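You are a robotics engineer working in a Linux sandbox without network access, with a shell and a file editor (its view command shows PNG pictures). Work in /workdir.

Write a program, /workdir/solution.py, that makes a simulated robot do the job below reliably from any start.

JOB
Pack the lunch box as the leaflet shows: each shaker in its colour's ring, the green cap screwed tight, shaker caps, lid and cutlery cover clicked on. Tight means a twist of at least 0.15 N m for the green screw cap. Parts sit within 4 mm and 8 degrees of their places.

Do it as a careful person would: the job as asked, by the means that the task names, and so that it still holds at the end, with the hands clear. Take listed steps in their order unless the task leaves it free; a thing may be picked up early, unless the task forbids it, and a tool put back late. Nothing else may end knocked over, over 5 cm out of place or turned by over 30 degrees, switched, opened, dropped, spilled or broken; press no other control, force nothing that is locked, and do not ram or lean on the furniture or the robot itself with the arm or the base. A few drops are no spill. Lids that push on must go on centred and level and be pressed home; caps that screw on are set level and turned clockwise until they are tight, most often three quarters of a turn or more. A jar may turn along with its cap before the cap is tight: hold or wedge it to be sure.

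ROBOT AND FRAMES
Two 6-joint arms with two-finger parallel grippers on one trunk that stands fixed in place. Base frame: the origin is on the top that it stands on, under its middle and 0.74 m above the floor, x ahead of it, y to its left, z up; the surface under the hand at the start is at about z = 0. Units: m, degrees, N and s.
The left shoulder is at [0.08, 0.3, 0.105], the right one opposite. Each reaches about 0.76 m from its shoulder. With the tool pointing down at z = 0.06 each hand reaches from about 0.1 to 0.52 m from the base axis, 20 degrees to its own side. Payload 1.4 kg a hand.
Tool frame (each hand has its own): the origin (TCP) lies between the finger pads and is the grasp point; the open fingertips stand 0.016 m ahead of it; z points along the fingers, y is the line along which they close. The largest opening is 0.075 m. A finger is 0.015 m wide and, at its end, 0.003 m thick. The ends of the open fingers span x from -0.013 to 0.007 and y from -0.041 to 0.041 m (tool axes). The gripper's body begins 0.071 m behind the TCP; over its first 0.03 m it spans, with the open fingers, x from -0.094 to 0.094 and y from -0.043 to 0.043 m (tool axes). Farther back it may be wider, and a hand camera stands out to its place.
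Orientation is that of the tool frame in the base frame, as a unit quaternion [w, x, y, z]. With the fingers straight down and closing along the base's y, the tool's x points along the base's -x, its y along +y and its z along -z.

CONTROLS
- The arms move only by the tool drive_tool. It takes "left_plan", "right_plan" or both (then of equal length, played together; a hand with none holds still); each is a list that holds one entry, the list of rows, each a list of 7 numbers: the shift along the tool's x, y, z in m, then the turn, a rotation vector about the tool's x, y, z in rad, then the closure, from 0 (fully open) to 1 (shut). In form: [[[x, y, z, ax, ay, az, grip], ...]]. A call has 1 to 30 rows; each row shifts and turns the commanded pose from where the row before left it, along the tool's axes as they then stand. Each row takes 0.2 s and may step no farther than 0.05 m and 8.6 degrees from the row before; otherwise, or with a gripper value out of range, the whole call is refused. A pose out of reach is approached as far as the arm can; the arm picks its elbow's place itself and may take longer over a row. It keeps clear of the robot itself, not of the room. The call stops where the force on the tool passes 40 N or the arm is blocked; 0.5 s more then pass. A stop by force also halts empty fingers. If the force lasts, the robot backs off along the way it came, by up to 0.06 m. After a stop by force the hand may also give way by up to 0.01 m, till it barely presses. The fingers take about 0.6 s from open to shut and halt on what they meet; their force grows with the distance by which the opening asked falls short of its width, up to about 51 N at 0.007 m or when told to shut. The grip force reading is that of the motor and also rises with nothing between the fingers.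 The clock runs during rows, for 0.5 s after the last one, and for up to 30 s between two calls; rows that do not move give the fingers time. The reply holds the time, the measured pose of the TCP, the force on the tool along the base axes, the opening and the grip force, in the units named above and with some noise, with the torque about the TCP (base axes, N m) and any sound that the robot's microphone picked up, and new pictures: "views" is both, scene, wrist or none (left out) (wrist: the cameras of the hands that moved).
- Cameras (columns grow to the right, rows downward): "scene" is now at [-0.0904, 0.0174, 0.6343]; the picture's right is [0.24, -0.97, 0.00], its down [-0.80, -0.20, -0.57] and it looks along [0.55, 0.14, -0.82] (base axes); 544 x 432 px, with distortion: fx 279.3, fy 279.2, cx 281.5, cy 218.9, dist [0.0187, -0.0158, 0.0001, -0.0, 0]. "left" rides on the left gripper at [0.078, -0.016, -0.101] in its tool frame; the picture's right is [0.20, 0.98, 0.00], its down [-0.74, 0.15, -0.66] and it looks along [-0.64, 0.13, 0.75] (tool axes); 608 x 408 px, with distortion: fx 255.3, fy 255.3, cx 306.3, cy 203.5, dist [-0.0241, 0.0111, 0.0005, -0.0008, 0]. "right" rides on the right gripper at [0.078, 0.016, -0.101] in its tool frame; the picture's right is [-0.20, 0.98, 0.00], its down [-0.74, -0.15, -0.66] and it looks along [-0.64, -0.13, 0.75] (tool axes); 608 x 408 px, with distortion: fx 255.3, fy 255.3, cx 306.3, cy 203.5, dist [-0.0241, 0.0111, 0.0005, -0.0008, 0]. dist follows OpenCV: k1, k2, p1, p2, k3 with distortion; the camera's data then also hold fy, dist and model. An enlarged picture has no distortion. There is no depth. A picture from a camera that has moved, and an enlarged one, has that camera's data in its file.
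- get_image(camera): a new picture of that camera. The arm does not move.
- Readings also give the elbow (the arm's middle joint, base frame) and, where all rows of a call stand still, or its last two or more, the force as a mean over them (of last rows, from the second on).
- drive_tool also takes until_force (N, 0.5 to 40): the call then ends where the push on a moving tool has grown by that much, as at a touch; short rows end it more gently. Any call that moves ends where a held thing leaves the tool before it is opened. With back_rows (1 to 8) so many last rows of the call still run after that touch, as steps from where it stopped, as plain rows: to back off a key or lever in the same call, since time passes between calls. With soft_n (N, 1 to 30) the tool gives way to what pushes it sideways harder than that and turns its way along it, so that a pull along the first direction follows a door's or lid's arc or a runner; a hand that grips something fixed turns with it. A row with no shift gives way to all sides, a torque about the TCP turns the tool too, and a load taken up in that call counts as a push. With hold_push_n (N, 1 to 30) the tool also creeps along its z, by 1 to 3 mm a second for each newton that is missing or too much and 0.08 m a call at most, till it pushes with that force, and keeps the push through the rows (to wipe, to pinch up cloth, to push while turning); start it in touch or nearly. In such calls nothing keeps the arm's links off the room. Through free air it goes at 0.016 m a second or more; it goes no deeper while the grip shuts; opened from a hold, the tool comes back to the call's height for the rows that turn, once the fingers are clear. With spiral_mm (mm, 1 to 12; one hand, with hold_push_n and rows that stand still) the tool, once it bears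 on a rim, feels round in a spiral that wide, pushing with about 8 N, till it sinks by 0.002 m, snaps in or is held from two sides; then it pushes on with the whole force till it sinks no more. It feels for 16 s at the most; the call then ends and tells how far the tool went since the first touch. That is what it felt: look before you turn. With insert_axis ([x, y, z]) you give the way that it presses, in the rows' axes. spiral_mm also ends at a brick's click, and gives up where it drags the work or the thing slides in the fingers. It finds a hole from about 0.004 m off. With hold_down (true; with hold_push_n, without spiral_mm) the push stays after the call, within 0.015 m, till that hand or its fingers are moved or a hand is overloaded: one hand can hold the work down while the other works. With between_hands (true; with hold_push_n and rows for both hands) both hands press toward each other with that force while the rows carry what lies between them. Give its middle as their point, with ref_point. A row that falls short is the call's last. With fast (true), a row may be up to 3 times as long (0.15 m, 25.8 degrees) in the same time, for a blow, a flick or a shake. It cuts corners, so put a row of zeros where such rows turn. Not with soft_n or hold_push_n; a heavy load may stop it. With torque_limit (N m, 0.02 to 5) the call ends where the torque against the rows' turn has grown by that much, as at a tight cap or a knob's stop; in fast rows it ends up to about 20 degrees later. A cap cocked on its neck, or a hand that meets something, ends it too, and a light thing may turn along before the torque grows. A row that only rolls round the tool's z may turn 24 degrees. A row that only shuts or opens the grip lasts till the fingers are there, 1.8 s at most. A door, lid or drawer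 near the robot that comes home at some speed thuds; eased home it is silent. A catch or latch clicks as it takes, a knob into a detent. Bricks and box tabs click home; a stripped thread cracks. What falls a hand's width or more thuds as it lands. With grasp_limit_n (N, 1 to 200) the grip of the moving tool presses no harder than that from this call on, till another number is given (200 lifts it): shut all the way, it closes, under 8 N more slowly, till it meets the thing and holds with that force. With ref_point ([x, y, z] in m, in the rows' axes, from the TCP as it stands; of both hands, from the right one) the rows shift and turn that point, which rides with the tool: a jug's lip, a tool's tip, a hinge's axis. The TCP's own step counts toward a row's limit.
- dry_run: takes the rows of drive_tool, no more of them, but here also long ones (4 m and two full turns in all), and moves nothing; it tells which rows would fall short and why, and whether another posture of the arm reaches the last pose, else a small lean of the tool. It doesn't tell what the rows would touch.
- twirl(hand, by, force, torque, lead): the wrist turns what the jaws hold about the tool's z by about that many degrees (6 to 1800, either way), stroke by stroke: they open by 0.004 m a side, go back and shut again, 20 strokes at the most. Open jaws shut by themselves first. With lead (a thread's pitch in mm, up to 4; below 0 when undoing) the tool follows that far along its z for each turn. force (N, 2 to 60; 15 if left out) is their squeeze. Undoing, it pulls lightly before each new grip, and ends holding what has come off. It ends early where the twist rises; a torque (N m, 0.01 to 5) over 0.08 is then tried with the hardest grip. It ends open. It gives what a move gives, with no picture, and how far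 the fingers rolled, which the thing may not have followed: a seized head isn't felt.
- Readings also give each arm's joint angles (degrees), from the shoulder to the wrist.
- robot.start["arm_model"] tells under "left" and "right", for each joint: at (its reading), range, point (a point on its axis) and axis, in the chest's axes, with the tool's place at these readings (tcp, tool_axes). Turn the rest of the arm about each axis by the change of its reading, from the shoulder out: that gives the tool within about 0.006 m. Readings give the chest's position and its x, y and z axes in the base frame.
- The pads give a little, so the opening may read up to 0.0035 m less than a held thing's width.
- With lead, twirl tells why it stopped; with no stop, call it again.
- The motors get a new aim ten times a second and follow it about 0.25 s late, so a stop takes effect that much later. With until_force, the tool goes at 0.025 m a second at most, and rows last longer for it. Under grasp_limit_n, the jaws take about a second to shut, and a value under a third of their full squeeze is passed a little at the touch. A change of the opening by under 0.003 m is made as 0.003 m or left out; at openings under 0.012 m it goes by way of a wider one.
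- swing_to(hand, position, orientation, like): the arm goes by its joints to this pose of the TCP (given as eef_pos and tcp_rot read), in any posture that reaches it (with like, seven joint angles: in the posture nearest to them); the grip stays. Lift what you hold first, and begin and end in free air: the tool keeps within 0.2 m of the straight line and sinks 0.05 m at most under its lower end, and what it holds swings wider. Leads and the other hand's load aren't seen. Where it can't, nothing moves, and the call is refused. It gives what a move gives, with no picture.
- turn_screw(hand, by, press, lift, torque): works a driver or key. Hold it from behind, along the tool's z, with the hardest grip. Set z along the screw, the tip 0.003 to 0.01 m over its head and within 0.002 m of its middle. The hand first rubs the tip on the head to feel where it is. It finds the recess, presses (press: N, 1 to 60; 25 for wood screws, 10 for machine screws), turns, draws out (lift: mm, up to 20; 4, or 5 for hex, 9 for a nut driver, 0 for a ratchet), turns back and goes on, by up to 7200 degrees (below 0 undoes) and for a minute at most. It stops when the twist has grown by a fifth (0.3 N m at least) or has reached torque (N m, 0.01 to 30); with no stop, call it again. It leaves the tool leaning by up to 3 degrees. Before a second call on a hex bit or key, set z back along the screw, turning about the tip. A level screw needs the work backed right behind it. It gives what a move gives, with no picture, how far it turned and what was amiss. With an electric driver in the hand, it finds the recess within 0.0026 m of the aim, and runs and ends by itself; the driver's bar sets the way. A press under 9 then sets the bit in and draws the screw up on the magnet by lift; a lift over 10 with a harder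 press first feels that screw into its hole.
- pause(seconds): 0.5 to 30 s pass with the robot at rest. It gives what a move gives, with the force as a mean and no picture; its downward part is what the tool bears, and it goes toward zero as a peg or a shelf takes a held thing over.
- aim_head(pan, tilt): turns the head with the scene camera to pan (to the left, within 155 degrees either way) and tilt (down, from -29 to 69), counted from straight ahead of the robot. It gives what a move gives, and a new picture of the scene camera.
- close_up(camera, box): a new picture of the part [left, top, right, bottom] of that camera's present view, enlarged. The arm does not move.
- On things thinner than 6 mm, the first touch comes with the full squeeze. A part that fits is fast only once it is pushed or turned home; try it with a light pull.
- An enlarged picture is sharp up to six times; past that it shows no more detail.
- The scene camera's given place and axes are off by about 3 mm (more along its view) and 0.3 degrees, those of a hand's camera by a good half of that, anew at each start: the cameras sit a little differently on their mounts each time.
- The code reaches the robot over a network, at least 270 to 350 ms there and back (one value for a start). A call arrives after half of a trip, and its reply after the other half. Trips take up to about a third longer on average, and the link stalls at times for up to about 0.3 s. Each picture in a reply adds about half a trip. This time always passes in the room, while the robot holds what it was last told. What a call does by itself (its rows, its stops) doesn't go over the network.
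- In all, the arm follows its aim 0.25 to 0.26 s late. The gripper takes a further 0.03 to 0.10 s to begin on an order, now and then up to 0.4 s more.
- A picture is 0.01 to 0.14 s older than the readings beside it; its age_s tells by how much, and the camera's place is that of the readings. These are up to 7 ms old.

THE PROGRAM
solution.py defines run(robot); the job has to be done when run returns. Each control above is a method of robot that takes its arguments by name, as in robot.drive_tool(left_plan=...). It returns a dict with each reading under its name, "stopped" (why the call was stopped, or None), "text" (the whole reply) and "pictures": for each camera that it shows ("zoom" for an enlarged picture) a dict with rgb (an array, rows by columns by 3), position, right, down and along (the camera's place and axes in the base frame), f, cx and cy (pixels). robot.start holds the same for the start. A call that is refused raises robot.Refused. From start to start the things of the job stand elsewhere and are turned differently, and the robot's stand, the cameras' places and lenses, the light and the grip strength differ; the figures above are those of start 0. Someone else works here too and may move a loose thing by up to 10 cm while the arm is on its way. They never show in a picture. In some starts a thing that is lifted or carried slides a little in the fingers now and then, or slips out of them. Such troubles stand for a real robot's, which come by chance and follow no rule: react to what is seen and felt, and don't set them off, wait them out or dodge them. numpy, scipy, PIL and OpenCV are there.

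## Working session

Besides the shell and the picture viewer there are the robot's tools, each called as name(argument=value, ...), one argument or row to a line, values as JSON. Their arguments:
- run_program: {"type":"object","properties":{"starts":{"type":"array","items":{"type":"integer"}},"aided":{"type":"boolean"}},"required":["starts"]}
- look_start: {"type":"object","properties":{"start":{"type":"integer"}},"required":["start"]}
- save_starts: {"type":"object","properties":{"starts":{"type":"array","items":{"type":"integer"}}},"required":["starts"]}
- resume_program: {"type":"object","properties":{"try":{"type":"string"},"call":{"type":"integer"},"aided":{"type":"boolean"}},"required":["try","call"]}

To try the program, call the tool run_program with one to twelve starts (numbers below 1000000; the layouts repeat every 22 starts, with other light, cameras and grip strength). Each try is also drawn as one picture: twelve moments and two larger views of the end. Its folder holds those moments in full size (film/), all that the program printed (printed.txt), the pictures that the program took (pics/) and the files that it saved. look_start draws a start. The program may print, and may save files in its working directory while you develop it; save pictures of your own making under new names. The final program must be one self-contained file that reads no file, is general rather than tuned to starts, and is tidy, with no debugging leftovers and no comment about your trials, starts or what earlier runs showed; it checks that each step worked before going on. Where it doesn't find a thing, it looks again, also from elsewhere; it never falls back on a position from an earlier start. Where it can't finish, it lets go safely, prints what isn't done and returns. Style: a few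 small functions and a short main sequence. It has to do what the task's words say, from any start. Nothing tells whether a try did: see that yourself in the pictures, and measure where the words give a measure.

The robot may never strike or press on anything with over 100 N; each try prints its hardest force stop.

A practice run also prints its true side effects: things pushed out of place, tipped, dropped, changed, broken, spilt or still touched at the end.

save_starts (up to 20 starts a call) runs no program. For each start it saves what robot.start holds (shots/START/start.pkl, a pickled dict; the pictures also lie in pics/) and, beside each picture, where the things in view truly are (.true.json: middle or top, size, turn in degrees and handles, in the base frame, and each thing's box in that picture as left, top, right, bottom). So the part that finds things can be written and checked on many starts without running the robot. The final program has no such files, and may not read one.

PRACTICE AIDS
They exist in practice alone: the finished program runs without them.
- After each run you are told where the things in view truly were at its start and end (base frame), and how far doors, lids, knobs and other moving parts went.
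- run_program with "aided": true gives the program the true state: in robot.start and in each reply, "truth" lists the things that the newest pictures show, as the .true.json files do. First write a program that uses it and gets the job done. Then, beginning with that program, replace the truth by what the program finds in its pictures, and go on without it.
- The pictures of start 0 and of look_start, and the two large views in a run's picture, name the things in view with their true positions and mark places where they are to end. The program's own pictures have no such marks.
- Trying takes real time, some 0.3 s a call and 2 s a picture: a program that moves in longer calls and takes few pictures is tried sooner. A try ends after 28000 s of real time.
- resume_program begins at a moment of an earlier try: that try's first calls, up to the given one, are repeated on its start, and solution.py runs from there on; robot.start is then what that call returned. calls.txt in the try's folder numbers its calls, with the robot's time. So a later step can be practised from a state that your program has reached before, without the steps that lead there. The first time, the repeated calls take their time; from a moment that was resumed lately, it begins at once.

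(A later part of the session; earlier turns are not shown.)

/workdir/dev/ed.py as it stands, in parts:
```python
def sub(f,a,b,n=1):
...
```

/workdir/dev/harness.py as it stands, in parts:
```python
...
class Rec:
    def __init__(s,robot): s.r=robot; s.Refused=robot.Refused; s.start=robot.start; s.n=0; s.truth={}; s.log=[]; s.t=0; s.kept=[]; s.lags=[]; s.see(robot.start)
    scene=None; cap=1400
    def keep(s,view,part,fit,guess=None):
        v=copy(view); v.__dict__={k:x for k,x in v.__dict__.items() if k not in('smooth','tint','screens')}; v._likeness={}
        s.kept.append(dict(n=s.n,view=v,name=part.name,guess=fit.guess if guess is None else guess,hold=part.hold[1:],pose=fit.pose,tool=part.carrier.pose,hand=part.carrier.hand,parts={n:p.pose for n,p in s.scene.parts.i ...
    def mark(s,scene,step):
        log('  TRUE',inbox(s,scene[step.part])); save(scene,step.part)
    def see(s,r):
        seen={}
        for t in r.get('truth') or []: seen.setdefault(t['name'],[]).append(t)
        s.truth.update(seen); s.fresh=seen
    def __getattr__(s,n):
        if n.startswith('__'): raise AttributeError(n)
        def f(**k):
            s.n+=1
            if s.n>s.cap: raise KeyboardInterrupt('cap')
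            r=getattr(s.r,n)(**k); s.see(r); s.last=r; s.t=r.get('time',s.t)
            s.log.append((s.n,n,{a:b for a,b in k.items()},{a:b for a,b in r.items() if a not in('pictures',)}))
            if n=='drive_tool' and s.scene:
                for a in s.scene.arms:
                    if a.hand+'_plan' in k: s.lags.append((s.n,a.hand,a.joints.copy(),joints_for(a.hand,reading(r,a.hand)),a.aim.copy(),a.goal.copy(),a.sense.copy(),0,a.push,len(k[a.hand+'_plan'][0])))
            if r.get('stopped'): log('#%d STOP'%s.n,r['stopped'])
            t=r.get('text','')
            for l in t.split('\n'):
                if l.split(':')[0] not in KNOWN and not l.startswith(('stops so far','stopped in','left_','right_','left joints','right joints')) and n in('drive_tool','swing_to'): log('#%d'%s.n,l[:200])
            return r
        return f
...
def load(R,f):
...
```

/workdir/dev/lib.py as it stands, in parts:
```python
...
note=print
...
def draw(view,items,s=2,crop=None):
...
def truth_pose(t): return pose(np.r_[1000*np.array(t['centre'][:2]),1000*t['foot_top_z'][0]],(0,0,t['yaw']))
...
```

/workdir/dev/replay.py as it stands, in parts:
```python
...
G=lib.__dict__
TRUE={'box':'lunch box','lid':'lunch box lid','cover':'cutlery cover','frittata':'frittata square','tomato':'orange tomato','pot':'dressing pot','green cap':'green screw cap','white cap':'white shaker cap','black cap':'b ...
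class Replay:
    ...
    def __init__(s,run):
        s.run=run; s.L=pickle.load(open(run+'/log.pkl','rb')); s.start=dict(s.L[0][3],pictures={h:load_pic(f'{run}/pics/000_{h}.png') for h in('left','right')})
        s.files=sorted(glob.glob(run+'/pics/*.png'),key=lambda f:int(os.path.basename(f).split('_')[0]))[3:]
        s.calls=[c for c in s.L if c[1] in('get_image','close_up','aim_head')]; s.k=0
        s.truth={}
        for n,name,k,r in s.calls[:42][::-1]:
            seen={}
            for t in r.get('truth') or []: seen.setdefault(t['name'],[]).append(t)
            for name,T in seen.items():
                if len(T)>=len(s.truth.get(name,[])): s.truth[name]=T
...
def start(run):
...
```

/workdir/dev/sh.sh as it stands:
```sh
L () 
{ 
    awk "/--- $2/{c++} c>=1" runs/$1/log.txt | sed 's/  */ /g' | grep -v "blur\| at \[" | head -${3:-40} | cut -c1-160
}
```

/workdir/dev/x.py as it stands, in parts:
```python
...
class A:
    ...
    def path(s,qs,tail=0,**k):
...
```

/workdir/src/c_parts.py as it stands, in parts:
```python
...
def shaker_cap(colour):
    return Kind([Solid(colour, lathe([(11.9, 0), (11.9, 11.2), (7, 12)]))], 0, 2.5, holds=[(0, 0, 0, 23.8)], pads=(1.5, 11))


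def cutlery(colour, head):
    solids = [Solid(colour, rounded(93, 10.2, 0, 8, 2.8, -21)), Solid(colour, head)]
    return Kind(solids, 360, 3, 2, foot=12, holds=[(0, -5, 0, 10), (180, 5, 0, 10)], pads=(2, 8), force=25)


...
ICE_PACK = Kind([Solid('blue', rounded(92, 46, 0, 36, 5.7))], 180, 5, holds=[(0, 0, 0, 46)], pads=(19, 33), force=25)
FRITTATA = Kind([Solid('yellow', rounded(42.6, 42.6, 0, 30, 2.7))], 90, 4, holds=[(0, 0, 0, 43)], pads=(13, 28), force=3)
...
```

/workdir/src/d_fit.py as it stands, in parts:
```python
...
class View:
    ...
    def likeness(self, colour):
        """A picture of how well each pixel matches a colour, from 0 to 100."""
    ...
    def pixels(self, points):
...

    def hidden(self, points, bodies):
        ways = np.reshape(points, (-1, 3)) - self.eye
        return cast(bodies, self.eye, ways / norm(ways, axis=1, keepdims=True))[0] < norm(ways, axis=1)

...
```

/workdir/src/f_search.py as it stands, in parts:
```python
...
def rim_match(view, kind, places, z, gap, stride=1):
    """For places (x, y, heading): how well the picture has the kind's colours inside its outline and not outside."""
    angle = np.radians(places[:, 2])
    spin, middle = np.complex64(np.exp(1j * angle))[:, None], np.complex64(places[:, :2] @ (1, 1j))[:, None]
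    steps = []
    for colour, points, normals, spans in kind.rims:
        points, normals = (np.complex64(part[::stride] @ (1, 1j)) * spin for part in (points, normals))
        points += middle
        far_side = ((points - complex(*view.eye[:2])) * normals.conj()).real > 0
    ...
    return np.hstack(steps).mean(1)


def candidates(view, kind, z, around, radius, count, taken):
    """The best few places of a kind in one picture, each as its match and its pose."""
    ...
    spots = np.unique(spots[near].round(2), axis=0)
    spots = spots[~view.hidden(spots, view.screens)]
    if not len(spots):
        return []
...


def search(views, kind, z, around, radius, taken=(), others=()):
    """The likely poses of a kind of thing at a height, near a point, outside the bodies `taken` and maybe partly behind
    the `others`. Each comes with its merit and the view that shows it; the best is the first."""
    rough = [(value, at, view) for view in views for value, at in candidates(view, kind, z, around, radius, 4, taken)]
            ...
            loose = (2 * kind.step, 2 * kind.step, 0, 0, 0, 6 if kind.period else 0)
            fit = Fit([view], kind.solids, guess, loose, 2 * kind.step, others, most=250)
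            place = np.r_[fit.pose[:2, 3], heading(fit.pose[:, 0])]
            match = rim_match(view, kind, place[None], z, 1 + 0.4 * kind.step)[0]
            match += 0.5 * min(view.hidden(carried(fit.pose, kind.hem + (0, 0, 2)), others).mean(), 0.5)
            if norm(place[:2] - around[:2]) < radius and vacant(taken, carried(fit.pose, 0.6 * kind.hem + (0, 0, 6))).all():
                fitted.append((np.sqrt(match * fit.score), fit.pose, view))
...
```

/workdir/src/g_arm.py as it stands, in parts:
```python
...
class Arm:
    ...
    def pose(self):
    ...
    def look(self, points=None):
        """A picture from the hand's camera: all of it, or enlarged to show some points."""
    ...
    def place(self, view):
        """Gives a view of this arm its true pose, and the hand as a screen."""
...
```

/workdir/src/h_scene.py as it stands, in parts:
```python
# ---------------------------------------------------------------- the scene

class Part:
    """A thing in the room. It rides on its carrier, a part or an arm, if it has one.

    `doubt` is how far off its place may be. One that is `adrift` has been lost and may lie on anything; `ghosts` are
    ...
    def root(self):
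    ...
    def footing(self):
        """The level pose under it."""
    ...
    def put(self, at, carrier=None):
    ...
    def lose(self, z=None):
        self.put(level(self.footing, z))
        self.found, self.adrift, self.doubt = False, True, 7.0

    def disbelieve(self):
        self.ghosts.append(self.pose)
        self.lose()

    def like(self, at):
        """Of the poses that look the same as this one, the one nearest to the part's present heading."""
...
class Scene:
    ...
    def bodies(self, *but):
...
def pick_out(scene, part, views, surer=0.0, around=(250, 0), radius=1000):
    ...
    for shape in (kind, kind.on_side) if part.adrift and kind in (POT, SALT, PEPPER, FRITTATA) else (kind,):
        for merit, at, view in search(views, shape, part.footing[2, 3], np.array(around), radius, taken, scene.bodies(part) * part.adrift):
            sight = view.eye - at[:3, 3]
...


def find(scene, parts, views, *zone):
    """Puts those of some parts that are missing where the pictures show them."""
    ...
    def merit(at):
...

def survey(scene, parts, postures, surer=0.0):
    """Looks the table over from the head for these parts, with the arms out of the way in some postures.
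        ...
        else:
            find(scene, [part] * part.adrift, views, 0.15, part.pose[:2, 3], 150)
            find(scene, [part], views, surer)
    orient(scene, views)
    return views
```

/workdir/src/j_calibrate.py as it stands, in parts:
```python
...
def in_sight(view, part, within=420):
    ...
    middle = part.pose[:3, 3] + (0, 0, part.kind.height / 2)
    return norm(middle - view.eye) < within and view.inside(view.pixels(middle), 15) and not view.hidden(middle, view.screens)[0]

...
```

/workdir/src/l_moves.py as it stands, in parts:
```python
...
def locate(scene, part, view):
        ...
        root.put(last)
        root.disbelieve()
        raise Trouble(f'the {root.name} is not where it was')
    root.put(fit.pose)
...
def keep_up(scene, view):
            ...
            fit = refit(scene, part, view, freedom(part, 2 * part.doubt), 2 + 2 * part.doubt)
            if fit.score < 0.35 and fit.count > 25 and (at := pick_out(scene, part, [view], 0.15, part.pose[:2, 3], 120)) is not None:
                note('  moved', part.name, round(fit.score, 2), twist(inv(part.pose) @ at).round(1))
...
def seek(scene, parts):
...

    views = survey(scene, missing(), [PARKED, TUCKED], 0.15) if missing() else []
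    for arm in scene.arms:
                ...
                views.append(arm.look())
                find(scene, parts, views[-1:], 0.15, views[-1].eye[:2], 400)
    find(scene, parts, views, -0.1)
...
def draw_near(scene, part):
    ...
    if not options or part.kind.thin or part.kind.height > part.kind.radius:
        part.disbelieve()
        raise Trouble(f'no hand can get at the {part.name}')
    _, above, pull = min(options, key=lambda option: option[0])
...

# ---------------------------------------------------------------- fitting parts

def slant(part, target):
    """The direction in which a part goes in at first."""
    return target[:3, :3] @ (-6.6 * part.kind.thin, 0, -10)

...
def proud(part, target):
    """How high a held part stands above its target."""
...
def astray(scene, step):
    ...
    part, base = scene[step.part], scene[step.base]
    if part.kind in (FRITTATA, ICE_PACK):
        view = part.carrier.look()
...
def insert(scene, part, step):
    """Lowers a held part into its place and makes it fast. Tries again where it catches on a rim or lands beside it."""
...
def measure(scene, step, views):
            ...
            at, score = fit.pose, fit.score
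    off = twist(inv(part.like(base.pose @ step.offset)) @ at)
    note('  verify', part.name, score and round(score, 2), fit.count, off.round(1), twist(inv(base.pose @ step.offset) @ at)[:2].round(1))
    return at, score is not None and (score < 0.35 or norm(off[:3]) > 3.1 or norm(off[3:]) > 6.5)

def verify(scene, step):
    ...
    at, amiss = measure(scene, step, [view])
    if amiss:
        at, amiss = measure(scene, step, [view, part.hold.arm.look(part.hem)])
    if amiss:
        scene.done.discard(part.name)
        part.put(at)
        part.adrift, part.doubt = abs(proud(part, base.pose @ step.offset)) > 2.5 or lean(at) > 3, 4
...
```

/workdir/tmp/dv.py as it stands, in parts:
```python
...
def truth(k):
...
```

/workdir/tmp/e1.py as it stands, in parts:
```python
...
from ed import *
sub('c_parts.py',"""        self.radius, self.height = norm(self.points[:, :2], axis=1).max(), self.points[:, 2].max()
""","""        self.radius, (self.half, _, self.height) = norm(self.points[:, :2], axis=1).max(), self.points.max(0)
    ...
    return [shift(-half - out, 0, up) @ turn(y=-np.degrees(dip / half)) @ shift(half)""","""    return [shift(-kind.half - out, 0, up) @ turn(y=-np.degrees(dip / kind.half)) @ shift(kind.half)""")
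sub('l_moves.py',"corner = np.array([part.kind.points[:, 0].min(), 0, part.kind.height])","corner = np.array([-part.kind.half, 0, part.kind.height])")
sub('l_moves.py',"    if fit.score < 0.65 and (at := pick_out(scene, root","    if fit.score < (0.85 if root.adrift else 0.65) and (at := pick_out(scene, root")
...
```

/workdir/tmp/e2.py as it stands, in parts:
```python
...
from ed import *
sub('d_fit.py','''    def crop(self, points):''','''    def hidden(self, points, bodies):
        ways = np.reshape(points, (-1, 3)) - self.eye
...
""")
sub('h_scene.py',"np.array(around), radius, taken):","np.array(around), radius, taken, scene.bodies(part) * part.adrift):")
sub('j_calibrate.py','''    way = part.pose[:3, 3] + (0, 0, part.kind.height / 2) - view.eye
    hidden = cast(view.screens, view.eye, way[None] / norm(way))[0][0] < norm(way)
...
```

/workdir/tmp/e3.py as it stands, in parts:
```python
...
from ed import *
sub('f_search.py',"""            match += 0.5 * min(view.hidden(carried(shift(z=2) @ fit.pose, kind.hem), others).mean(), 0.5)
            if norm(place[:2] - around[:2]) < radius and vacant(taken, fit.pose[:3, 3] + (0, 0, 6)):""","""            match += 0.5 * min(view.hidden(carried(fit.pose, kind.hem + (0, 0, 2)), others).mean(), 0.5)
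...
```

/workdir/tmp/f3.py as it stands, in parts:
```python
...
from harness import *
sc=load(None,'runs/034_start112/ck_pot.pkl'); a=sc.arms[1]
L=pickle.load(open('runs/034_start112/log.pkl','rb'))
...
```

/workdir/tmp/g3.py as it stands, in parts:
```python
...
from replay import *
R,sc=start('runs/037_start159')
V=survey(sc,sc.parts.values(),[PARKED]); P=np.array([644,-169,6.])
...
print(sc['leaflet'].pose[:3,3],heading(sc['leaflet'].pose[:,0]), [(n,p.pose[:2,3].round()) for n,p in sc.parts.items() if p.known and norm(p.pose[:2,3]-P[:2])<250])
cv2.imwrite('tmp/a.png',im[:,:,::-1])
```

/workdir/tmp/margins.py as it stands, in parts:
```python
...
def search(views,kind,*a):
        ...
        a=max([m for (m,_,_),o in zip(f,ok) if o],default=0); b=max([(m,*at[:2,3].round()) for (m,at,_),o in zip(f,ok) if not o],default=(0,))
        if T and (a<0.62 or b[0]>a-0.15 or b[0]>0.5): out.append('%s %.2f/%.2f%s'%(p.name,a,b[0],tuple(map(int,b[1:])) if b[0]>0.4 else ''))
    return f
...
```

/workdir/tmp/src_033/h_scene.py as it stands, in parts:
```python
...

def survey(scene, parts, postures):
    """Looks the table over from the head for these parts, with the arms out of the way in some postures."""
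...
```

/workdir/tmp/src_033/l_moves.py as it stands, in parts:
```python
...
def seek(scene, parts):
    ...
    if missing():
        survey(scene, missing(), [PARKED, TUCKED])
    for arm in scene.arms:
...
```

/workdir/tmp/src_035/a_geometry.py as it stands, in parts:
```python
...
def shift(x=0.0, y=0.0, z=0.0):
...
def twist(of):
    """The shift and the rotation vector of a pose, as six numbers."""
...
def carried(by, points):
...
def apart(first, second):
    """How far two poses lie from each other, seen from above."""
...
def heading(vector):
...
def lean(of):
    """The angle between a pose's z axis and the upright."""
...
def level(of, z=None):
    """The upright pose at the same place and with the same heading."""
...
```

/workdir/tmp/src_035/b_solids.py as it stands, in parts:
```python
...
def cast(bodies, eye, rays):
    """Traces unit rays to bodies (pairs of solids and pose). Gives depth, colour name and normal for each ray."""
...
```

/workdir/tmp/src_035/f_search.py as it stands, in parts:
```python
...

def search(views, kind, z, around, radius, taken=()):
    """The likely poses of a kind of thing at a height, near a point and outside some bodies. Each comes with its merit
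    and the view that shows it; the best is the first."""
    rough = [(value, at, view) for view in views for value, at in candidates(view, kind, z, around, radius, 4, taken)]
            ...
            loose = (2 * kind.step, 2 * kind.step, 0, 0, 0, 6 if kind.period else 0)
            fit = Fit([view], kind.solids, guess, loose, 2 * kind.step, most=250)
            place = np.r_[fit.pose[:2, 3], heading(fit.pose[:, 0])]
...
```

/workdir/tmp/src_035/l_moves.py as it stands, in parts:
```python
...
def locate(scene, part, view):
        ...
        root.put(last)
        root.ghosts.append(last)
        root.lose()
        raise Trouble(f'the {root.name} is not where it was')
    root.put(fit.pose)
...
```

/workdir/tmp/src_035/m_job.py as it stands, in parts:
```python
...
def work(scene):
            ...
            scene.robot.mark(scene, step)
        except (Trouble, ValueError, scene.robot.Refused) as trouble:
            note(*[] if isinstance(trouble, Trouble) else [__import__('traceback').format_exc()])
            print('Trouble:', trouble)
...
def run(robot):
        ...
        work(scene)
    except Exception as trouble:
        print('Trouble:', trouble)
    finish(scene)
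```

```bash
cd /workdir; cat > tmp/g4.py <<'E'
import sys; sys.path.insert(0,'dev')
from replay import *
from harness import load
run='runs/037_start159'
R,sc0=start(run); sc=load(None,run+'/ck_pot.pkl'); sc.robot=R
for a in sc.arms: a.robot=R
p=sc['black cap']; print('first false',p.pose[:3,3])
R.k=[i for i,c in enumerate(R.calls) if c[0]>606 and c[1]=='aim_head'][0]
p.lose(0); V=survey(sc,[],[PARKED,TUCKED])
for a in sc.arms:
  for k in range(10):
    if R.calls[R.k][2].get('camera')==a.hand: V.append(a.look())
F=sorted([f for v in V for f in search([v],BLACK_CAP,0,np.array((250,0)),1000,[q.body for q in sc.parts.values() if q.known and (q.kind.small or q.kind in(LEAFLET,BOARD))])],key=lambda f:-f[0])
ims=[]
for m,at,v in F[:15]:
    P=at[:3,3]+(0,0,6); s=int(45*v.focal[0]/norm(v.eye-P)); x,y=v.pixels(P).astype(int)
    im=cv2.resize(cv2.copyMakeBorder(v.rgb,s+50,s+50,s+50,s+50,0)[y+50:y+50+2*s,x+50:x+50+2*s],(200,200),interpolation=cv2.INTER_CUBIC)
    ims.append(cv2.putText(im,'%.2f %d %d v%d'%(m,*at[:2,3],V.index(v)),(3,15),0,.5,(255,0,0)))
cv2.imwrite('tmp/a.png',np.vstack([np.hstack(ims[i:i+5]) for i in range(0,15,5)])[:,:,::-1])
E
python3 tmp/g4.py; rm -rf fits log.txt
```

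```text
first false [ 111.65 -415.92    0.  ]
```

View /workdir/tmp/a.png

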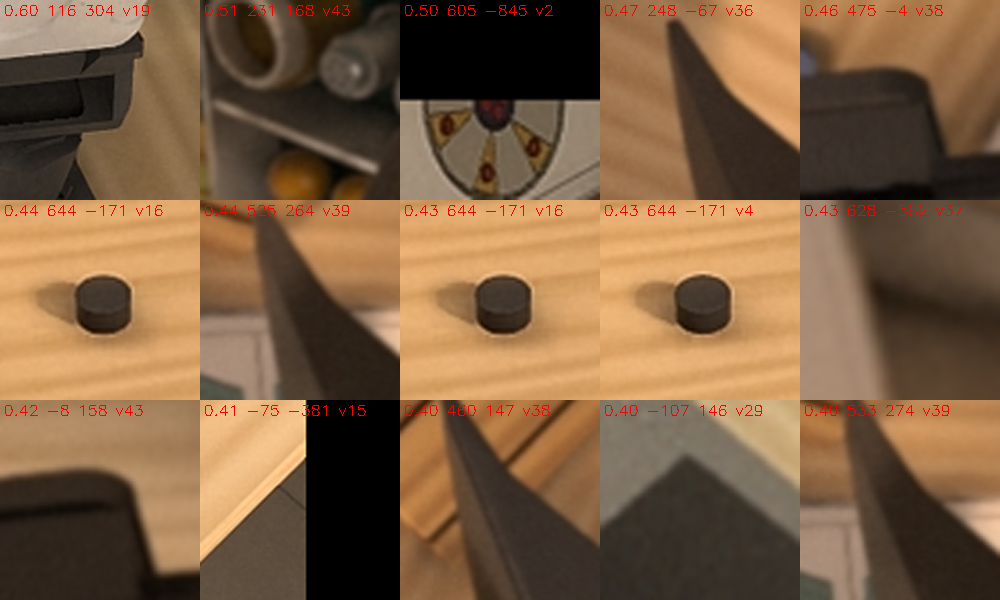

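```bash
cd /workdir; cat >> tmp/g4.py <<'E'
v=V[4]; at=[f for f in F if f[2] is v][0][1]
f=Fit([v],BLACK_CAP.solids,at,(5,5,0,0,0,0),5,most=250); print(f.score,f.count,rim_match(v,BLACK_CAP,np.r_[at[:2,3],0][None],0,2),f.outlines[0].change[:3],v.focal)
o=f.outlines[0]; off,st=o.search(4); print(np.c_[st.max(1),off[np.arange(len(off)),st.argmax(1)],o.coloured].T.round(1))
im=draw(v,[(BLACK_CAP.solids,f.pose)],8,60); v.rgb=np.uint8(np.dstack([v.likeness('black')*2.5]*3)); im2=draw(v,[(BLACK_CAP.solids,f.pose)],8,60)
cv2.imwrite('tmp/a.png',np.hstack([im,im2])[:,:,::-1])
E
python3 tmp/g4.py; rm -rf fits log.txt
```

```text
first false [ 111.65 -415.92    0.  ]
0.9917469050894084 44 [0.19] [[ 0.3   0.08 -0.17]
 [-0.3  -0.08  0.17]
 [-0.3  -0.08  0.17]] [779.3 779.3]
[[ 1.   1.   1.   1.   0.4  1.   1.   1.   1.   1.   1.   1.   0.5  1.   1.   1.   1.   1.   1.   1.   0.   0.4  1.   0.5  1.   1.   1.   1.   0.5  0.5  1.   1.   1.
   1.   1.   1.   0.5  1.   0.5  1.   1.   1.   1.   1. ]
 [-0.3  0.1  0.2 -0.2  0.3  0.4 -0.2 -0.3 -0.3 -0.4  0.2 -0.2 -0.2  0.3  0.2 -0.2  0.1  0.2  0.2  0.3 -4.5  0.1 -0.5 -1.4  0.4 -0.1  0.2 -0.2  0.2  2.4  0.4  0.1  0.1
   0.3  0.4 -0.1 -0.3  0.2  0.1 -0.2 -0.2 -0.2  0.1  0.2]
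 [ 1.   1.   1.   1.   0.   1.   1.   1.   1.   1.   1.   1.   0.   1.   1.   1.   1.   1.   1.   1.   0.   0.   1.   0.   1.   1.   1.   1.   0.   0.   1.   1.   1.
   1.   1.   1.   0.   1.   0.   1.   1.   1.   1.   1. ]]
```

View /workdir/tmp/a.png

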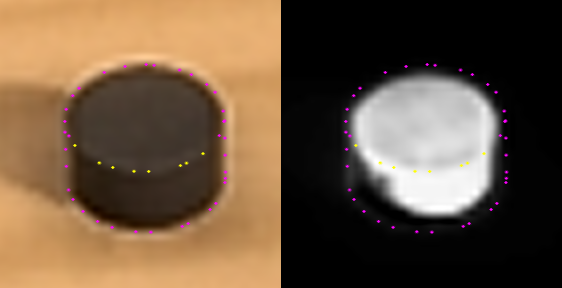

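```bash
cd /workdir; cat > tmp/e5.py <<'E'
import sys; sys.path.insert(0,'dev')
from ed import *
sub('f_search.py','''def search(views, kind, z, around, radius, taken=(), others=()):
    """The likely poses of a kind of thing at a height, near a point, outside the bodies `taken` and maybe partly behind
    the `others`. Each comes with its merit and the view that shows it; the best is the first."""''','''def search(views, kind, z, around, radius, taken=()):
    """The likely poses of a kind of thing at a height, near a point and outside some bodies. Each comes with its merit
    and the view that shows it; the best is the first."""''')
sub('f_search.py',"loose, 2 * kind.step, others, most=250)","loose, 2 * kind.step, most=250)")
sub('f_search.py',"""            match += 0.5 * min(view.hidden(carried(fit.pose, kind.hem + (0, 0, 2)), others).mean(), 0.5)
""","")
sub('h_scene.py',", taken, scene.bodies(part) * part.adrift):",", taken):")
sub('d_fit.py','''    def hidden(self, points, bodies):
        ways = np.reshape(points, (-1, 3)) - self.eye
        return cast(bodies, self.eye''','''    def hidden(self, points):
        ways = np.reshape(points, (-1, 3)) - self.eye
        return cast(self.screens, self.eye''')
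sub('f_search.py',"view.hidden(spots, view.screens)","view.hidden(spots)")
sub('j_calibrate.py',"view.hidden(middle, view.screens)","view.hidden(middle)")
E
python3 tmp/e5.py; cat > tmp/ds.py <<'E'
import sys; sys.path.insert(0,'dev')
from replay import *
_s=G['search']; _p=G['pick_out']; cur={}; D=[]
def search(views,kind,z,*a):
    f=_s(views,kind,z,*a); p=cur.get('p')
    if p is not None and p.kind is kind and p.kind.holds:
        T=cur['T'].get(TRUE.get(p.name.rstrip(' 123'),p.name),[])
        if T:
          for m,at,v in f:
            pl=np.r_[at[:2,3],heading(at[:,0])][None]; g=1+.4*kind.step; px=norm(v.eye-at[:3,3])/v.focal[0]
            M=[rim_match(v,kind,pl,z,max(g,k*px))[0] for k in(0,2.5,3.2,4)]
            d=min(apart(at,t) for t in T)
            D.append((cur['run'],p.name,d,m*m/max(M[0],1e-6),*M))
    return f
def pick_out(scene,part,*a): cur['p']=part; return _p(scene,part,*a)
G.update(search=search,pick_out=pick_out)
for run in sys.argv[2:]:
    R,sc=start(run); T={n:[truth_pose(t) for t in ts] for n,ts in R.truth.items()}
    for n,name,k,r in R.L:
        for t in r.get('truth') or []: T.setdefault(t['name'],[truth_pose(t)])
    cur.update(T=T,run=run); survey(sc,sc.parts.values(),[PARKED])
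pickle.dump(D,open(sys.argv[1],'wb'))
E
(python3 tmp/ds.py tmp/ds1.pkl runs/037_* runs/033_start11* & python3 tmp/ds.py tmp/ds2.pkl runs/035_* runs/033_start12* runs/031_start9*; wait); cat > tmp/ds_e.py <<'E'
import pickle,numpy as np,collections
D=pickle.load(open('tmp/ds1.pkl','rb'))+pickle.load(open('tmp/ds2.pkl','rb'))
names=list(dict.fromkeys(d[1].rstrip(' 123') for d in D))
for lab,fn in [('now',lambda d:(d[3]*d[4])**.5),('2.5px',lambda d:(d[3]*d[5])**.5),('3.2px',lambda d:(d[3]*d[6])**.5),('4px',lambda d:(d[3]*d[7])**.5),('3.2 s^.7',lambda d:d[3]**.67*d[6]**.33)]:
    out=[]
    for n in names:
        G=collections.defaultdict(lambda:[0,0])
        for d in D:
            if d[1].rstrip(' 123')==n and not 12<d[2]<30: g=G[d[:2]]; k=int(d[2]>=30); g[k]=max(g[k],fn(d))
        a=np.array(list(G.values())); t=np.sort(a[a[:,0]>0,0]); f=np.sort(a[:,1])
        out.append('%s %d,%d/%d,%d'%(n[:5],*(100*np.r_[t[0],t[2],f[-1],f[-3]])))
    print(lab,'|',' '.join(out))
E
python3 tmp/ds_e.py; rm -rf fits log.txt
```

```text
Traceback (most recent call last):
  File "/workdir/tmp/ds.py", line 21, in <module>
    cur.update(T=T,run=run); survey(sc,sc.parts.values(),[PARKED])
                             ~~~~~~^^^^^^^^^^^^^^^^^^^^^^^^^^^^^^^
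  File "/workdir/src/h_scene.py", line 169, in survey
    find(scene, [part], views, surer)
    ~~~~^^^^^^^^^^^^^^^^^^^^^^^^^^^^^
  File "/workdir/src/h_scene.py", line 118, in find
    if not part.known and (at := pick_out(scene, part, views, *zone)) is not None:
                                 ~~~~~~~~^^^^^^^^^^^^^^^^^^^^^^^^^^^
  File "/workdir/tmp/ds.py", line 15, in pick_out
    def pick_out(scene,part,*a): cur['p']=part; return _p(scene,part,*a)
                                                       ~~^^^^^^^^^^^^^^^
  File "/workdir/src/h_scene.py", line 105, in pick_out
    for merit, at, view in search(views, shape, part.footing[2, 3], np.array(around), radius, taken):
                           ~~~~~~^^^^^^^^^^^^^^^^^^^^^^^^^^^^^^^^^^^^^^^^^^^^^^^^^^^^^^^^^^^^^^^^^^^
  File "/workdir/tmp/ds.py", line 11, in search
    M=[rim_match(v,kind,pl,z,max(g,k*px))[0] for k in(0,2.5,3.2,4)]
       ~~~~~~~~~^^^^^^^^^^^^^^^^^^^^^^^^^
  File "/workdir/src/f_search.py", line 24, in rim_match
    inner, outer = (view.shows(colour, cv2.merge([probe.real, probe.imag, heights])) for probe in probes)
    ^^^^^^^^^^^^
  File "/workdir/src/f_search.py", line 24, in <genexpr>
    inner, outer = (view.shows(colour, cv2.merge([probe.real, probe.imag, heights])) for probe in probes)
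                                       ~~~~~~~~~^^^^^^^^^^^^^^^^^^^^^^^^^^^^^^^^^^^
cv2.error: OpenCV(4.12.0) /io/opencv/modules/core/src/merge.dispatch.cpp:130: error: (-215:Assertion failed) mv[i].size == mv[0].size && mv[i].depth() == depth in function 'merge'

Traceback (most recent call last):
  File "/workdir/tmp/ds.py", line 21, in <module>
    cur.update(T=T,run=run); survey(sc,sc.parts.values(),[PARKED])
                             ~~~~~~^^^^^^^^^^^^^^^^^^^^^^^^^^^^^^^
  File "/workdir/src/h_scene.py", line 169, in survey
    find(scene, [part], views, surer)
    ~~~~^^^^^^^^^^^^^^^^^^^^^^^^^^^^^
  File "/workdir/src/h_scene.py", line 118, in find
    if not part.known and (at := pick_out(scene, part, views, *zone)) is not None:
                                 ~~~~~~~~^^^^^^^^^^^^^^^^^^^^^^^^^^^
  File "/workdir/tmp/ds.py", line 15, in pick_out
    def pick_out(scene,part,*a): cur['p']=part; return _p(scene,part,*a)
                                                       ~~^^^^^^^^^^^^^^^
  File "/workdir/src/h_scene.py", line 105, in pick_out
    for merit, at, view in search(views, shape, part.footing[2, 3], np.array(around), radius, taken):
                           ~~~~~~^^^^^^^^^^^^^^^^^^^^^^^^^^^^^^^^^^^^^^^^^^^^^^^^^^^^^^^^^^^^^^^^^^^
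  File "/workdir/tmp/ds.py", line 11, in search
    M=[rim_match(v,kind,pl,z,max(g,k*px))[0] for k in(0,2.5,3.2,4)]
       ~~~~~~~~~^^^^^^^^^^^^^^^^^^^^^^^^^
  File "/workdir/src/f_search.py", line 24, in rim_match
    inner, outer = (view.shows(colour, cv2.merge([probe.real, probe.imag, heights])) for probe in probes)
    ^^^^^^^^^^^^
  File "/workdir/src/f_search.py", line 24, in <genexpr>
    inner, outer = (view.shows(colour, cv2.merge([probe.real, probe.imag, heights])) for probe in probes)
                                       ~~~~~~~~~^^^^^^^^^^^^^^^^^^^^^^^^^^^^^^^^^^^
cv2.error: OpenCV(4.12.0) /io/opencv/modules/core/src/merge.dispatch.cpp:130: error: (-215:Assertion failed) mv[i].size == mv[0].size && mv[i].depth() == depth in function 'merge'

Traceback (most recent call last):
  File "/workdir/tmp/ds_e.py", line 2, in <module>
    D=pickle.load(open('tmp/ds1.pkl','rb'))+pickle.load(open('tmp/ds2.pkl','rb'))
                  ~~~~^^^^^^^^^^^^^^^^^^^^
FileNotFoundError: [Errno 2] No such file or directory: 'tmp/ds1.pkl'
```

```bash
cd /workdir; sed -i 's/max(g,k\*px))/float(max(g,k*px)))/' tmp/ds.py; (python3 tmp/ds.py tmp/ds1.pkl runs/037_* runs/033_start11* 2>&1 | tail -3 & python3 tmp/ds.py tmp/ds2.pkl runs/035_* runs/033_start12* runs/031_start9* 2>&1 | tail -3; wait); python3 tmp/ds_e.py; rm -rf fits log.txt
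```

```text
    def truth_pose(t): return pose(np.r_[1000*np.array(t['centre'][:2]),1000*t['foot_top_z'][0]],(0,0,t['yaw']))
                                                                             ~^^^^^^^^^^^^^^
KeyError: 'foot_top_z'
    def truth_pose(t): return pose(np.r_[1000*np.array(t['centre'][:2]),1000*t['foot_top_z'][0]],(0,0,t['yaw']))
                                                                             ~^^^^^^^^^^^^^^
KeyError: 'foot_top_z'Traceback (most recent call last):
  File "/workdir/tmp/ds_e.py", line 2, in <module>
    D=pickle.load(open('tmp/ds1.pkl','rb'))+pickle.load(open('tmp/ds2.pkl','rb'))
                  ~~~~^^^^^^^^^^^^^^^^^^^^
FileNotFoundError: [Errno 2] No such file or directory: 'tmp/ds1.pkl'
```

```bash
cd /workdir; sed -i "s/for t in r.get('truth') or \[\]: T.setdefault/for t in [t for t in r.get('truth') or [] if 'foot_top_z' in t]: T.setdefault/; s/for n,ts in R.truth.items()}/for n,ts in R.truth.items() if 'foot_top_z' in ts[0]}/" tmp/ds.py; (python3 tmp/ds.py tmp/ds1.pkl runs/037_* runs/033_start11* 2>&1 | tail -3 & python3 tmp/ds.py tmp/ds2.pkl runs/035_* runs/033_start12* runs/031_start9* 2>&1 | tail -3; wait); python3 tmp/ds_e.py 2>&1 | tail -5; rm -rf fits log.txt
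```

```text
    p=json.load(open(f[:-4]+'.json')); p['rgb']=cv2.imread(f)[:,:,::-1].copy(); return p
                ~~~~^^^^^^^^^^^^^^^^
FileNotFoundError: [Errno 2] No such file or directory: 'runs/031_start94/pics/000_left.json'
Traceback (most recent call last):
  File "/workdir/tmp/ds_e.py", line 2, in <module>
    D=pickle.load(open('tmp/ds1.pkl','rb'))+pickle.load(open('tmp/ds2.pkl','rb'))
                                                        ~~~~^^^^^^^^^^^^^^^^^^^^
FileNotFoundError: [Errno 2] No such file or directory: 'tmp/ds2.pkl'
```

```bash
cd /workdir; (python3 tmp/ds.py tmp/ds2.pkl runs/035_start1[34][0-8] 2>&1 | tail -3 & python3 tmp/ds.py tmp/ds3.pkl runs/035_start1{39,49,50} runs/033_start12* 2>&1 | tail -3; wait); sed -i "s#^D=.*#D=sum((pickle.load(open('tmp/ds%d.pkl'%k,'rb')) for k in(1,2,3)),[])#" tmp/ds_e.py; python3 tmp/ds_e.py 2>&1 | tail -5; rm -rf fits log.txt; df -h /workdir | tail -1
```

```text
now | box 68,73/68,66 lid 74,78/97,92 cover 64,77/63,59 ice p 67,76/62,59 pot 72,72/38,33 fritt 60,65/52,45 tomat 16,47/27,27 salt  63,69/63,53 peppe 44,60/49,41 green 76,84/35,31 white 82,83/62,61 black 40,67/92,64 spoon 66,70/53,49 fork 74,74/62,59
2.5px | box 68,73/68,66 lid 74,78/97,92 cover 67,77/63,59 ice p 69,76/62,59 pot 73,73/38,36 fritt 61,65/52,48 tomat 20,64/36,36 salt  63,70/64,56 peppe 53,61/54,45 green 78,85/37,35 white 85,86/65,63 black 67,81/93,61 spoon 72,77/56,55 fork 78,79/66,61
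3.2px | box 68,73/68,66 lid 74,78/97,92 cover 68,78/63,60 ice p 76,84/62,59 pot 74,75/36,34 fritt 65,68/54,52 tomat 22,70/39,39 salt  65,74/68,59 peppe 64,67/56,45 green 81,89/39,37 white 86,90/67,65 black 78,87/92,60 spoon 74,80/60,56 fork 80,82/67,65
4px | box 68,73/68,66 lid 74,78/97,93 cover 68,78/64,60 ice p 76,86/64,60 pot 69,69/35,34 fritt 65,71/54,54 tomat 23,71/40,40 salt  68,76/69,61 peppe 68,72/56,45 green 83,91/40,37 white 87,89/71,69 black 86,90/91,61 spoon 77,80/60,58 fork 78,81/67,66
3.2 s^.7 | box 74,75/74,73 lid 76,83/98,93 cover 74,82/65,61 ice p 83,88/69,66 pot 78,79/43,39 fritt 69,70/61,55 tomat 21,72/40,40 salt  70,80/71,60 peppe 71,71/64,46 green 81,88/39,37 white 84,90/68,68 black 85,90/94,65 spoon 71,78/64,63 fork 79,82/74,67
/dev/vda        252G  6.9G   75G   9% /
```

```bash
cd /workdir; cat > tmp/e6.py <<'E'
import sys; sys.path.insert(0,'dev')
from ed import *
sub('f_search.py','''    """For places (x, y, heading): how well the picture has the kind's colours inside its outline and not outside."""''',
'''    """For places (x, y, heading): how well the picture has the kind's colours a gap inside its outline and not outside."""''')
sub('f_search.py',"""    steps = []
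""","""    pixel = np.hypot(abs(middle - complex(*view.eye[:2])), view.eye[2]) / view.focal[0]
    gap, steps = np.float32(np.maximum(gap, np.minimum(3.5 * pixel, 6))), []
""")
sub('c_parts.py',"(7, 12)]))], 0, 2.5, holds=","(7, 12)]))], 0, 2.5, merit=0.57, holds=")
sub('c_parts.py',"360, 3, 2, foot=12,","360, 3, 2, merit=0.52, foot=12,")
sub('h_scene.py',"""        self.put(level(self.footing, z))
""","""        self.put(level(self.footing, max(self.footing[2, 3], 0) if z is None else z))
""")
sub('h_scene.py','''
    def disbelieve(self):
        self.ghosts.append(self.pose)
        self.lose()
''','')
sub('l_moves.py',"""        root.disbelieve()
""","""        root.ghosts.append(last)
        root.lose()
""")
sub('l_moves.py',"""        part.disbelieve()
""","""        part.ghosts += [part.pose] if part.doubt > 5 else []
        part.lose()
""")
sub('h_scene.py',"def survey(scene, parts, postures, surer=0.0):","def survey(scene, parts, postures):")
sub('h_scene.py',"""            find(scene, [part] * part.adrift, views, 0.15, part.pose[:2, 3], 150)
            find(scene, [part], views, surer)
""","""            if part.adrift:
                find(scene, [part], views, SURE, part.pose[:2, 3], 150)
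            find(scene, [part], views, SURE if part.kind.holds else 0)
""")
sub('h_scene.py',"""# ---------------------------------------------------------------- the scene
""","""# ---------------------------------------------------------------- the scene

SURE = 0.15  # A find is beyond doubt with so much more than its kind's merit.

""")
sub('l_moves.py',"[PARKED, TUCKED], 0.15)","[PARKED, TUCKED])")
sub('l_moves.py',"views[-1:], 0.15,","views[-1:], SURE,")
sub('l_moves.py',"[view], 0.15, part.pose","[view], SURE, part.pose")
sub('l_moves.py',"""    off = twist(inv(part.like(base.pose @ step.offset)) @ at)
""","""    place = part.like(base.pose @ step.offset)
    at = shift(z=max(place[2, 3] - at[2, 3], 0)) @ at
    off = twist(inv(place) @ at)
""")
sub('l_moves.py',"norm(off[:3]) > 3.1 or","norm(off[:3]) > (3.1 if part.kind in UNGUIDED else 4.6) or")
sub('l_moves.py',"    if part.kind in (FRITTATA, ICE_PACK):","    if part.kind in UNGUIDED:")
sub('l_moves.py',"""# ---------------------------------------------------------------- fitting parts
""","""# ---------------------------------------------------------------- fitting parts

UNGUIDED = (FRITTATA, ICE_PACK)  # No ring, seat or groove leads these to their places.

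""")
sub('l_moves.py',"""    if amiss:
        scene.done.discard(part.name)
        part.put(at)
        part.adrift, part.doubt = abs(proud(part, base.pose @ step.offset)) > 2.5 or lean(at) > 3, 4
""","""    if amiss:
        scene.done.discard(part.name)
        part.put(at)
        part.adrift, part.doubt = proud(part, base.pose @ step.offset) > 2.5 or lean(at) > 3, 4
""")
sub('m_job.py',"""        except (Trouble, ValueError, scene.robot.Refused) as trouble:
            note(""","""        except Exception as trouble:
            note(""")
sub('m_job.py',"except (Trouble, ValueError, scene.robot.Refused) as trouble:","except Exception as trouble:")
E
python3 tmp/e6.py; sed -i 's/cap=1400/cap=1800/' dev/harness.py; sed -i 's/if T and (a<0.62 or b\[0\]>a-0.15 or b\[0\]>0.5)/if T and (a<kind.merit+.2 or b[0]>kind.merit+.15)/' tmp/margins.py; (python3 tmp/margins.py runs/037_* runs/033_start11[0-3] > tmp/m1.txt 2>&1 & python3 tmp/margins.py runs/035_* runs/033_start11[45] runs/033_start12? > tmp/m2.txt 2>&1; wait); cat tmp/m1.txt tmp/m2.txt | grep -v "^...._start...  \[\]" | sed 's/_start/ /' | cut -c1-200; rm -rf fits log.txt
```

```text
037 154  []
037 155 salt shaker 0.90/0.62(180, 110) []
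037 156 box 0.87/0.62(281, 372); ice pack 0.97/0.64(281, 134) []
037 157  []
037 158 box 0.80/0.69(262, 167); lid 0.79/0.61(322, 149) []
037 159  []
037 160 salt shaker 0.79/0.63(124, -29) []
037 161 box 0.78/0.67(341, 86) []
037 162  []
037 163  []
037 164 box 0.77/0.65(334, 119) []
037 165  []
033 110  []
033 111 ice pack 0.86/0.61(272, -18) []
033 112 box 0.84/0.62(274, 368); ice pack 0.96/0.60(279, 87) []
033 113  []
035 138  []
035 139 box 0.77/0.64(337, 89) []
035 140 cover 0.93/0.64(478, 73) []
035 141  []
035 144  []
035 146  []
035 147  []
035 148 pepper shaker 0.00/0.38; white cap 0.00/0.64(385, 421) ['pepper shaker', 'white cap']
035 149 frittata 2 0.65/0.53(272, 998) []
035 150  []
033 114 box 0.89/0.69(261, 172); lid 0.80/0.62(324, 154); ice pack 0.95/0.61(315, -383) []
033 115  []
033 120 box 0.79/0.65(334, 117) []
033 121  []
033 123  []
033 129 box 0.81/0.64(357, 127) []
```

```bash
cd /workdir; cat > tmp/vf.py <<'E'
import glob,re,sys,numpy as np,collections
D=collections.defaultdict(list)
for r in sys.argv[1:]:
  for f in glob.glob('runs/%s_*/log.txt'%r):
    for l in open(f):
        if l.strip().startswith('verify'):
            v=np.array(re.findall(r'\[([^\]]*)\]',l)[0].split(),float); w=l.split('[')[0].split(); v[2]=max(v[2],0)
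            D[w[1]].append((np.linalg.norm(v[:3]),np.linalg.norm(v[3:]),float(w[-2]) if w[-2]!='None' else 1))
for n,a in D.items():
    a=np.array(a); print('%-9s %3d'%(n,len(a)),'off',np.sort(a[:,0])[-4:].round(1),'deg',np.sort(a[:,1])[-4:].round(1),'score',np.sort(a[:,2])[:4])
E
python3 tmp/vf.py 033 035 037; python3 tmp/ov.py 037 | cut -c1-90 | grep -v "^box\|^white\|^lid\|^cover\|^salt\|^pepper"; python3 dev/acc.py 037 | tail -12 | cut -c1-200
```

```text
long       31 off [0.6 0.7 0.7 1. ] deg [0.7 0.8 0.9 1.6] score [0.86 0.89 0.89 0.89]
short      31 off [0.9 1.  1.  1. ] deg [0.6 0.8 0.8 1. ] score [0.78 0.84 0.85 0.85]
frittata  140 off [3.7 3.7 3.9 4.3] deg [2.2 2.2 2.3 2.3] score [0.56 0.59 0.6  0.65]
ice        67 off [3.3 3.6 5.1 5.3] deg [2.8 3.  3.3 6.3] score [0.54 0.67 0.69 0.7 ]
tomato    192 off [1.9 2.1 2.1 2.2] deg [1.2 1.3 1.3 1.3] score [0.88 0.89 0.9  0.91]
pepper     30 off [1.  1.1 1.2 2.5] deg [1.7 1.9 1.9 2. ] score [0.41 0.5  0.52 0.54]
salt       30 off [1.  1.  1.1 1.8] deg [0.8 0.8 1.  1.7] score [0.8  0.82 0.85 0.86]
pot        29 off [1.1 1.2 1.2 1.2] deg [0.4 0.4 0.5 0.8] score [0.73 0.79 0.81 0.81]
spoon      60 off [2.5 3.2 3.4 3.6] deg [2.5 2.5 2.9 4.9] score [0.68 0.7  0.74 0.74]
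fork       59 off [2.1 2.2 2.3 3.3] deg [2.3 3.  4.9 5.1] score [0.61 0.69 0.7  0.73]
long       12 settle z [-1.2 -0.6  0.1  0.6  0.7] grasp z [-1.  -1.   0.3  0.7  0.7] x [-1
short      12 settle z [-0.6 -0.5  0.4  1.8  1.8] grasp z [-1.  -0.7  0.2  1.5  1.5] x [-0
frittata   26 settle z [-3.5 -0.6 -0.   1.1  1.6] grasp z [-3.4 -1.  -0.3  0.9  2.3] x [-2
ice        15 settle z [-0.6 -0.4  0.2  1.3  1.8] grasp z [-0.9 -0.7 -0.1  1.2  1.6] x [-1
tomato     36 settle z [-1.4 -0.4  0.   0.8  3.2] grasp z [-1.2 -0.8 -0.1  0.7  3.1] x [-1
pot        12 settle z [-0.7 -0.5  0.1  0.7  0.8] grasp z [-0.9 -0.8 -0.2  0.6  0.6] x [-0
black      13 settle z [-0.7 -0.6 -0.1  0.6  0.6] grasp z [-1.1 -0.8 -0.2  0.9  1.4] x [-1
green      11 settle z [-2.8 -0.6 -0.1  0.3  1.9] grasp z [-2.7 -0.9 -0.1  0.7  1.8] x [-0
spoon      12 settle z [-1.3 -1.   0.   0.6  1.7] grasp z [-1.5 -1.3 -0.4  0.4  1.4] x [-0
fork       10 settle z [-1.  -0.6  0.3  1.4  1.4] grasp z [-1.1 -1.   0.   1.   1.3] x [-0
frittata 24 true mean [ 0.5 -0.7] sd [0.8 1.1] | seen-true mean [0.1 0.2] sd [0.4 0.5] worst [('155', 1.4, -2.8, 0.8, -1.7), ('154', -0.4, -2.5, -0.6, -1.7), ('154', -0.1, -2.2, 0.4, -1.8), ('156', 0.
ice pack 12 true mean [ 0.2 -0.7] sd [0.8 1.2] | seen-true mean [-0.1  0.2] sd [0.4 0.4] worst [('155', 0.4, -2.9, 0.3, -2.0), ('159', 2.0, -0.1, 2.1, -0.6), ('163', 0.8, -1.8, 0.8, -1.5), ('164', -0.
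tomato 36 true mean [ 0.3 -0.4] sd [0.7 1. ] | seen-true mean [-0.4 -0.1] sd [0.6 0.7] worst [('165', 0.7, -2.1, 0.0, -1.4), ('158', 0.7, -1.9, 0.5, -0.9), ('157', 0.3, 1.9, -0.3, 0.8), ('155', 1.3, -
spoon 10 true mean [ 0.3 -0.9] sd [1.4 1. ] | seen-true mean [-0.4  0.3] sd [1.1 0.3] worst [('158', 3.2, -1.4, -0.1, -0.9), ('164', -1.8, -1.3, -1.1, -1.1), ('156', 1.4, 1.7, 1.2, 1.4), ('165', -1.6,
fork 10 true mean [ 0.2 -0.6] sd [1.1 0.8] | seen-true mean [-0.2 -0. ] sd [0.9 0.6] worst [('158', 2.7, -1.8, 0.1, -1.2), ('162', 1.0, -1.7, 1.3, -0.9), ('164', -1.2, -0.7, -1.1, -1.1), ('161', 1.2, 
```

```bash
cd /workdir; source dev/sh.sh; L 037_start158 "spoon" 30 | grep -v "settle\|grasp\|==\|^$"; grep -H "verify ice" runs/03[357]*/log.txt | awk '{ if ($0 ~ /\[ *-?[3-9]\.[0-9] / || $0 ~ / -?[4-9]\.[0-9] /) print }' | sed 's/  */ /g' | cut -c1-130; ls runs/037_start158/fits | grep lid | tail -12 | tr '\n' ' '
```

```text
--- spoon # 684
plan spoon 20.9 ('left', 24.0) None 0.7 18.2
 wide spoon 0.65 0.64 [ 1.7 0.2 -2.3 0. -0. -0. ]
 locate spoon 0.65 204 [ 1.1 0.1 -1.4 -0. 0.1 0. ]
 locate spoon 0.97 398 [ 0.4 0.1 -0.4 0. -0.1 -0.1]
 in hand spoon 0.99 202 [ 0.6 0.6 -1.4 -0.1 -0.5 0. ]
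 wide lid 0.66 0.72 [-0.9 -2.5 2.1 -0. -0.2 -0.6]
 locate lid 0.66 872 [-0.7 -2.4 1.8 0. -0.2 -0.5]
 down [-0.1 1.2 1.3 0.4 -0.3 0.2] [-0.1 1.2 1.3]
 locate lid 0.71 962 [-0. -0.2 0.3 -0. -0.1 0. ]
 verify spoon 0.7 150 [-0.1 -0.9 -0.7 0.1 -0.6 -0.3] [-0.1 -0.9]
 TRUE [ 3.2 11.9 59. -0. ] tilt 0 top 67
--- fork # 719
plan fork 20.8 ('right', 24.0) None 0.1 18.2
 locate fork 0.95 214 [-0.6 0.7 -0.7 -0. 0.1 -0.3]
 locate fork 0.96 389 [ 0.2 -0.2 0.2 0. 0.3 -0. ]
 in hand fork 0.9 287 [ 0.7 -0.4 1.8 0.7 -0.3 0.2]
 locate lid 0.89 764 [ 0.6 0.9 -3.3 0.1 -0. 0.2]
 down [ 0.4 0.4 -0.8 -0. -0.2 -0.2] [ 0.4 0.4 -0.8]
 locate lid 0.92 922 [ 0.1 0.2 -0.3 0. 0.1 0.2]
 verify fork 0.91 171 [ 0.1 -1.2 -2.1 -0.4 1.5 0.4] [ 0.1 -1.2]
 TRUE [ 2.7 -15.1 59. -0. ] tilt 0 top 67
runs/033_start121/log.txt: verify ice pack 0.7 160 [ 5.1 0.4 -0.1 -0.3 2.8 0.4] [5.1 0.4]
runs/033_start121/log.txt: verify ice pack 0.76 400 [ 2.1 1.2 -1.3 0.4 6.2 0.7] [2.1 1.2]
runs/033_start123/log.txt: verify ice pack 0.99 110 [-3.4 1.2 -0.3 -0.5 0.6 -0.6] [ 3.4 -1.2]
runs/037_start162/log.txt: verify ice pack 0.54 154 [ 5.1 -1.3 0.5 0.5 2.9 0.3] [ 5.1 -1.3]
704_6_lid.jpg 704_7_lid.jpg 719_8_lid.jpg 719_9_lid.jpg 743_3_lid.jpg 744_5_lid.jpg 758_6_lid.jpg 758_7_lid.jpg 765_8_lid.jpg 773_0_lid.jpg 773_9_lid.jpg 777_1_lid.jpg 
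```

```bash
cd /workdir; python3 - <<'E'
import cv2,numpy as np
ims=[cv2.imread('runs/037_start158/fits/'+f) for f in('719_9_lid.jpg','758_6_lid.jpg')]
ims=[cv2.resize(i,(760,int(760*i.shape[0]/i.shape[1]))) for i in ims]; h=max(i.shape[0] for i in ims)
cv2.imwrite('tmp/a.png',np.hstack([cv2.copyMakeBorder(i,0,h-i.shape[0],0,0,0) for i in ims]))
E
```

```text
(no output)
```

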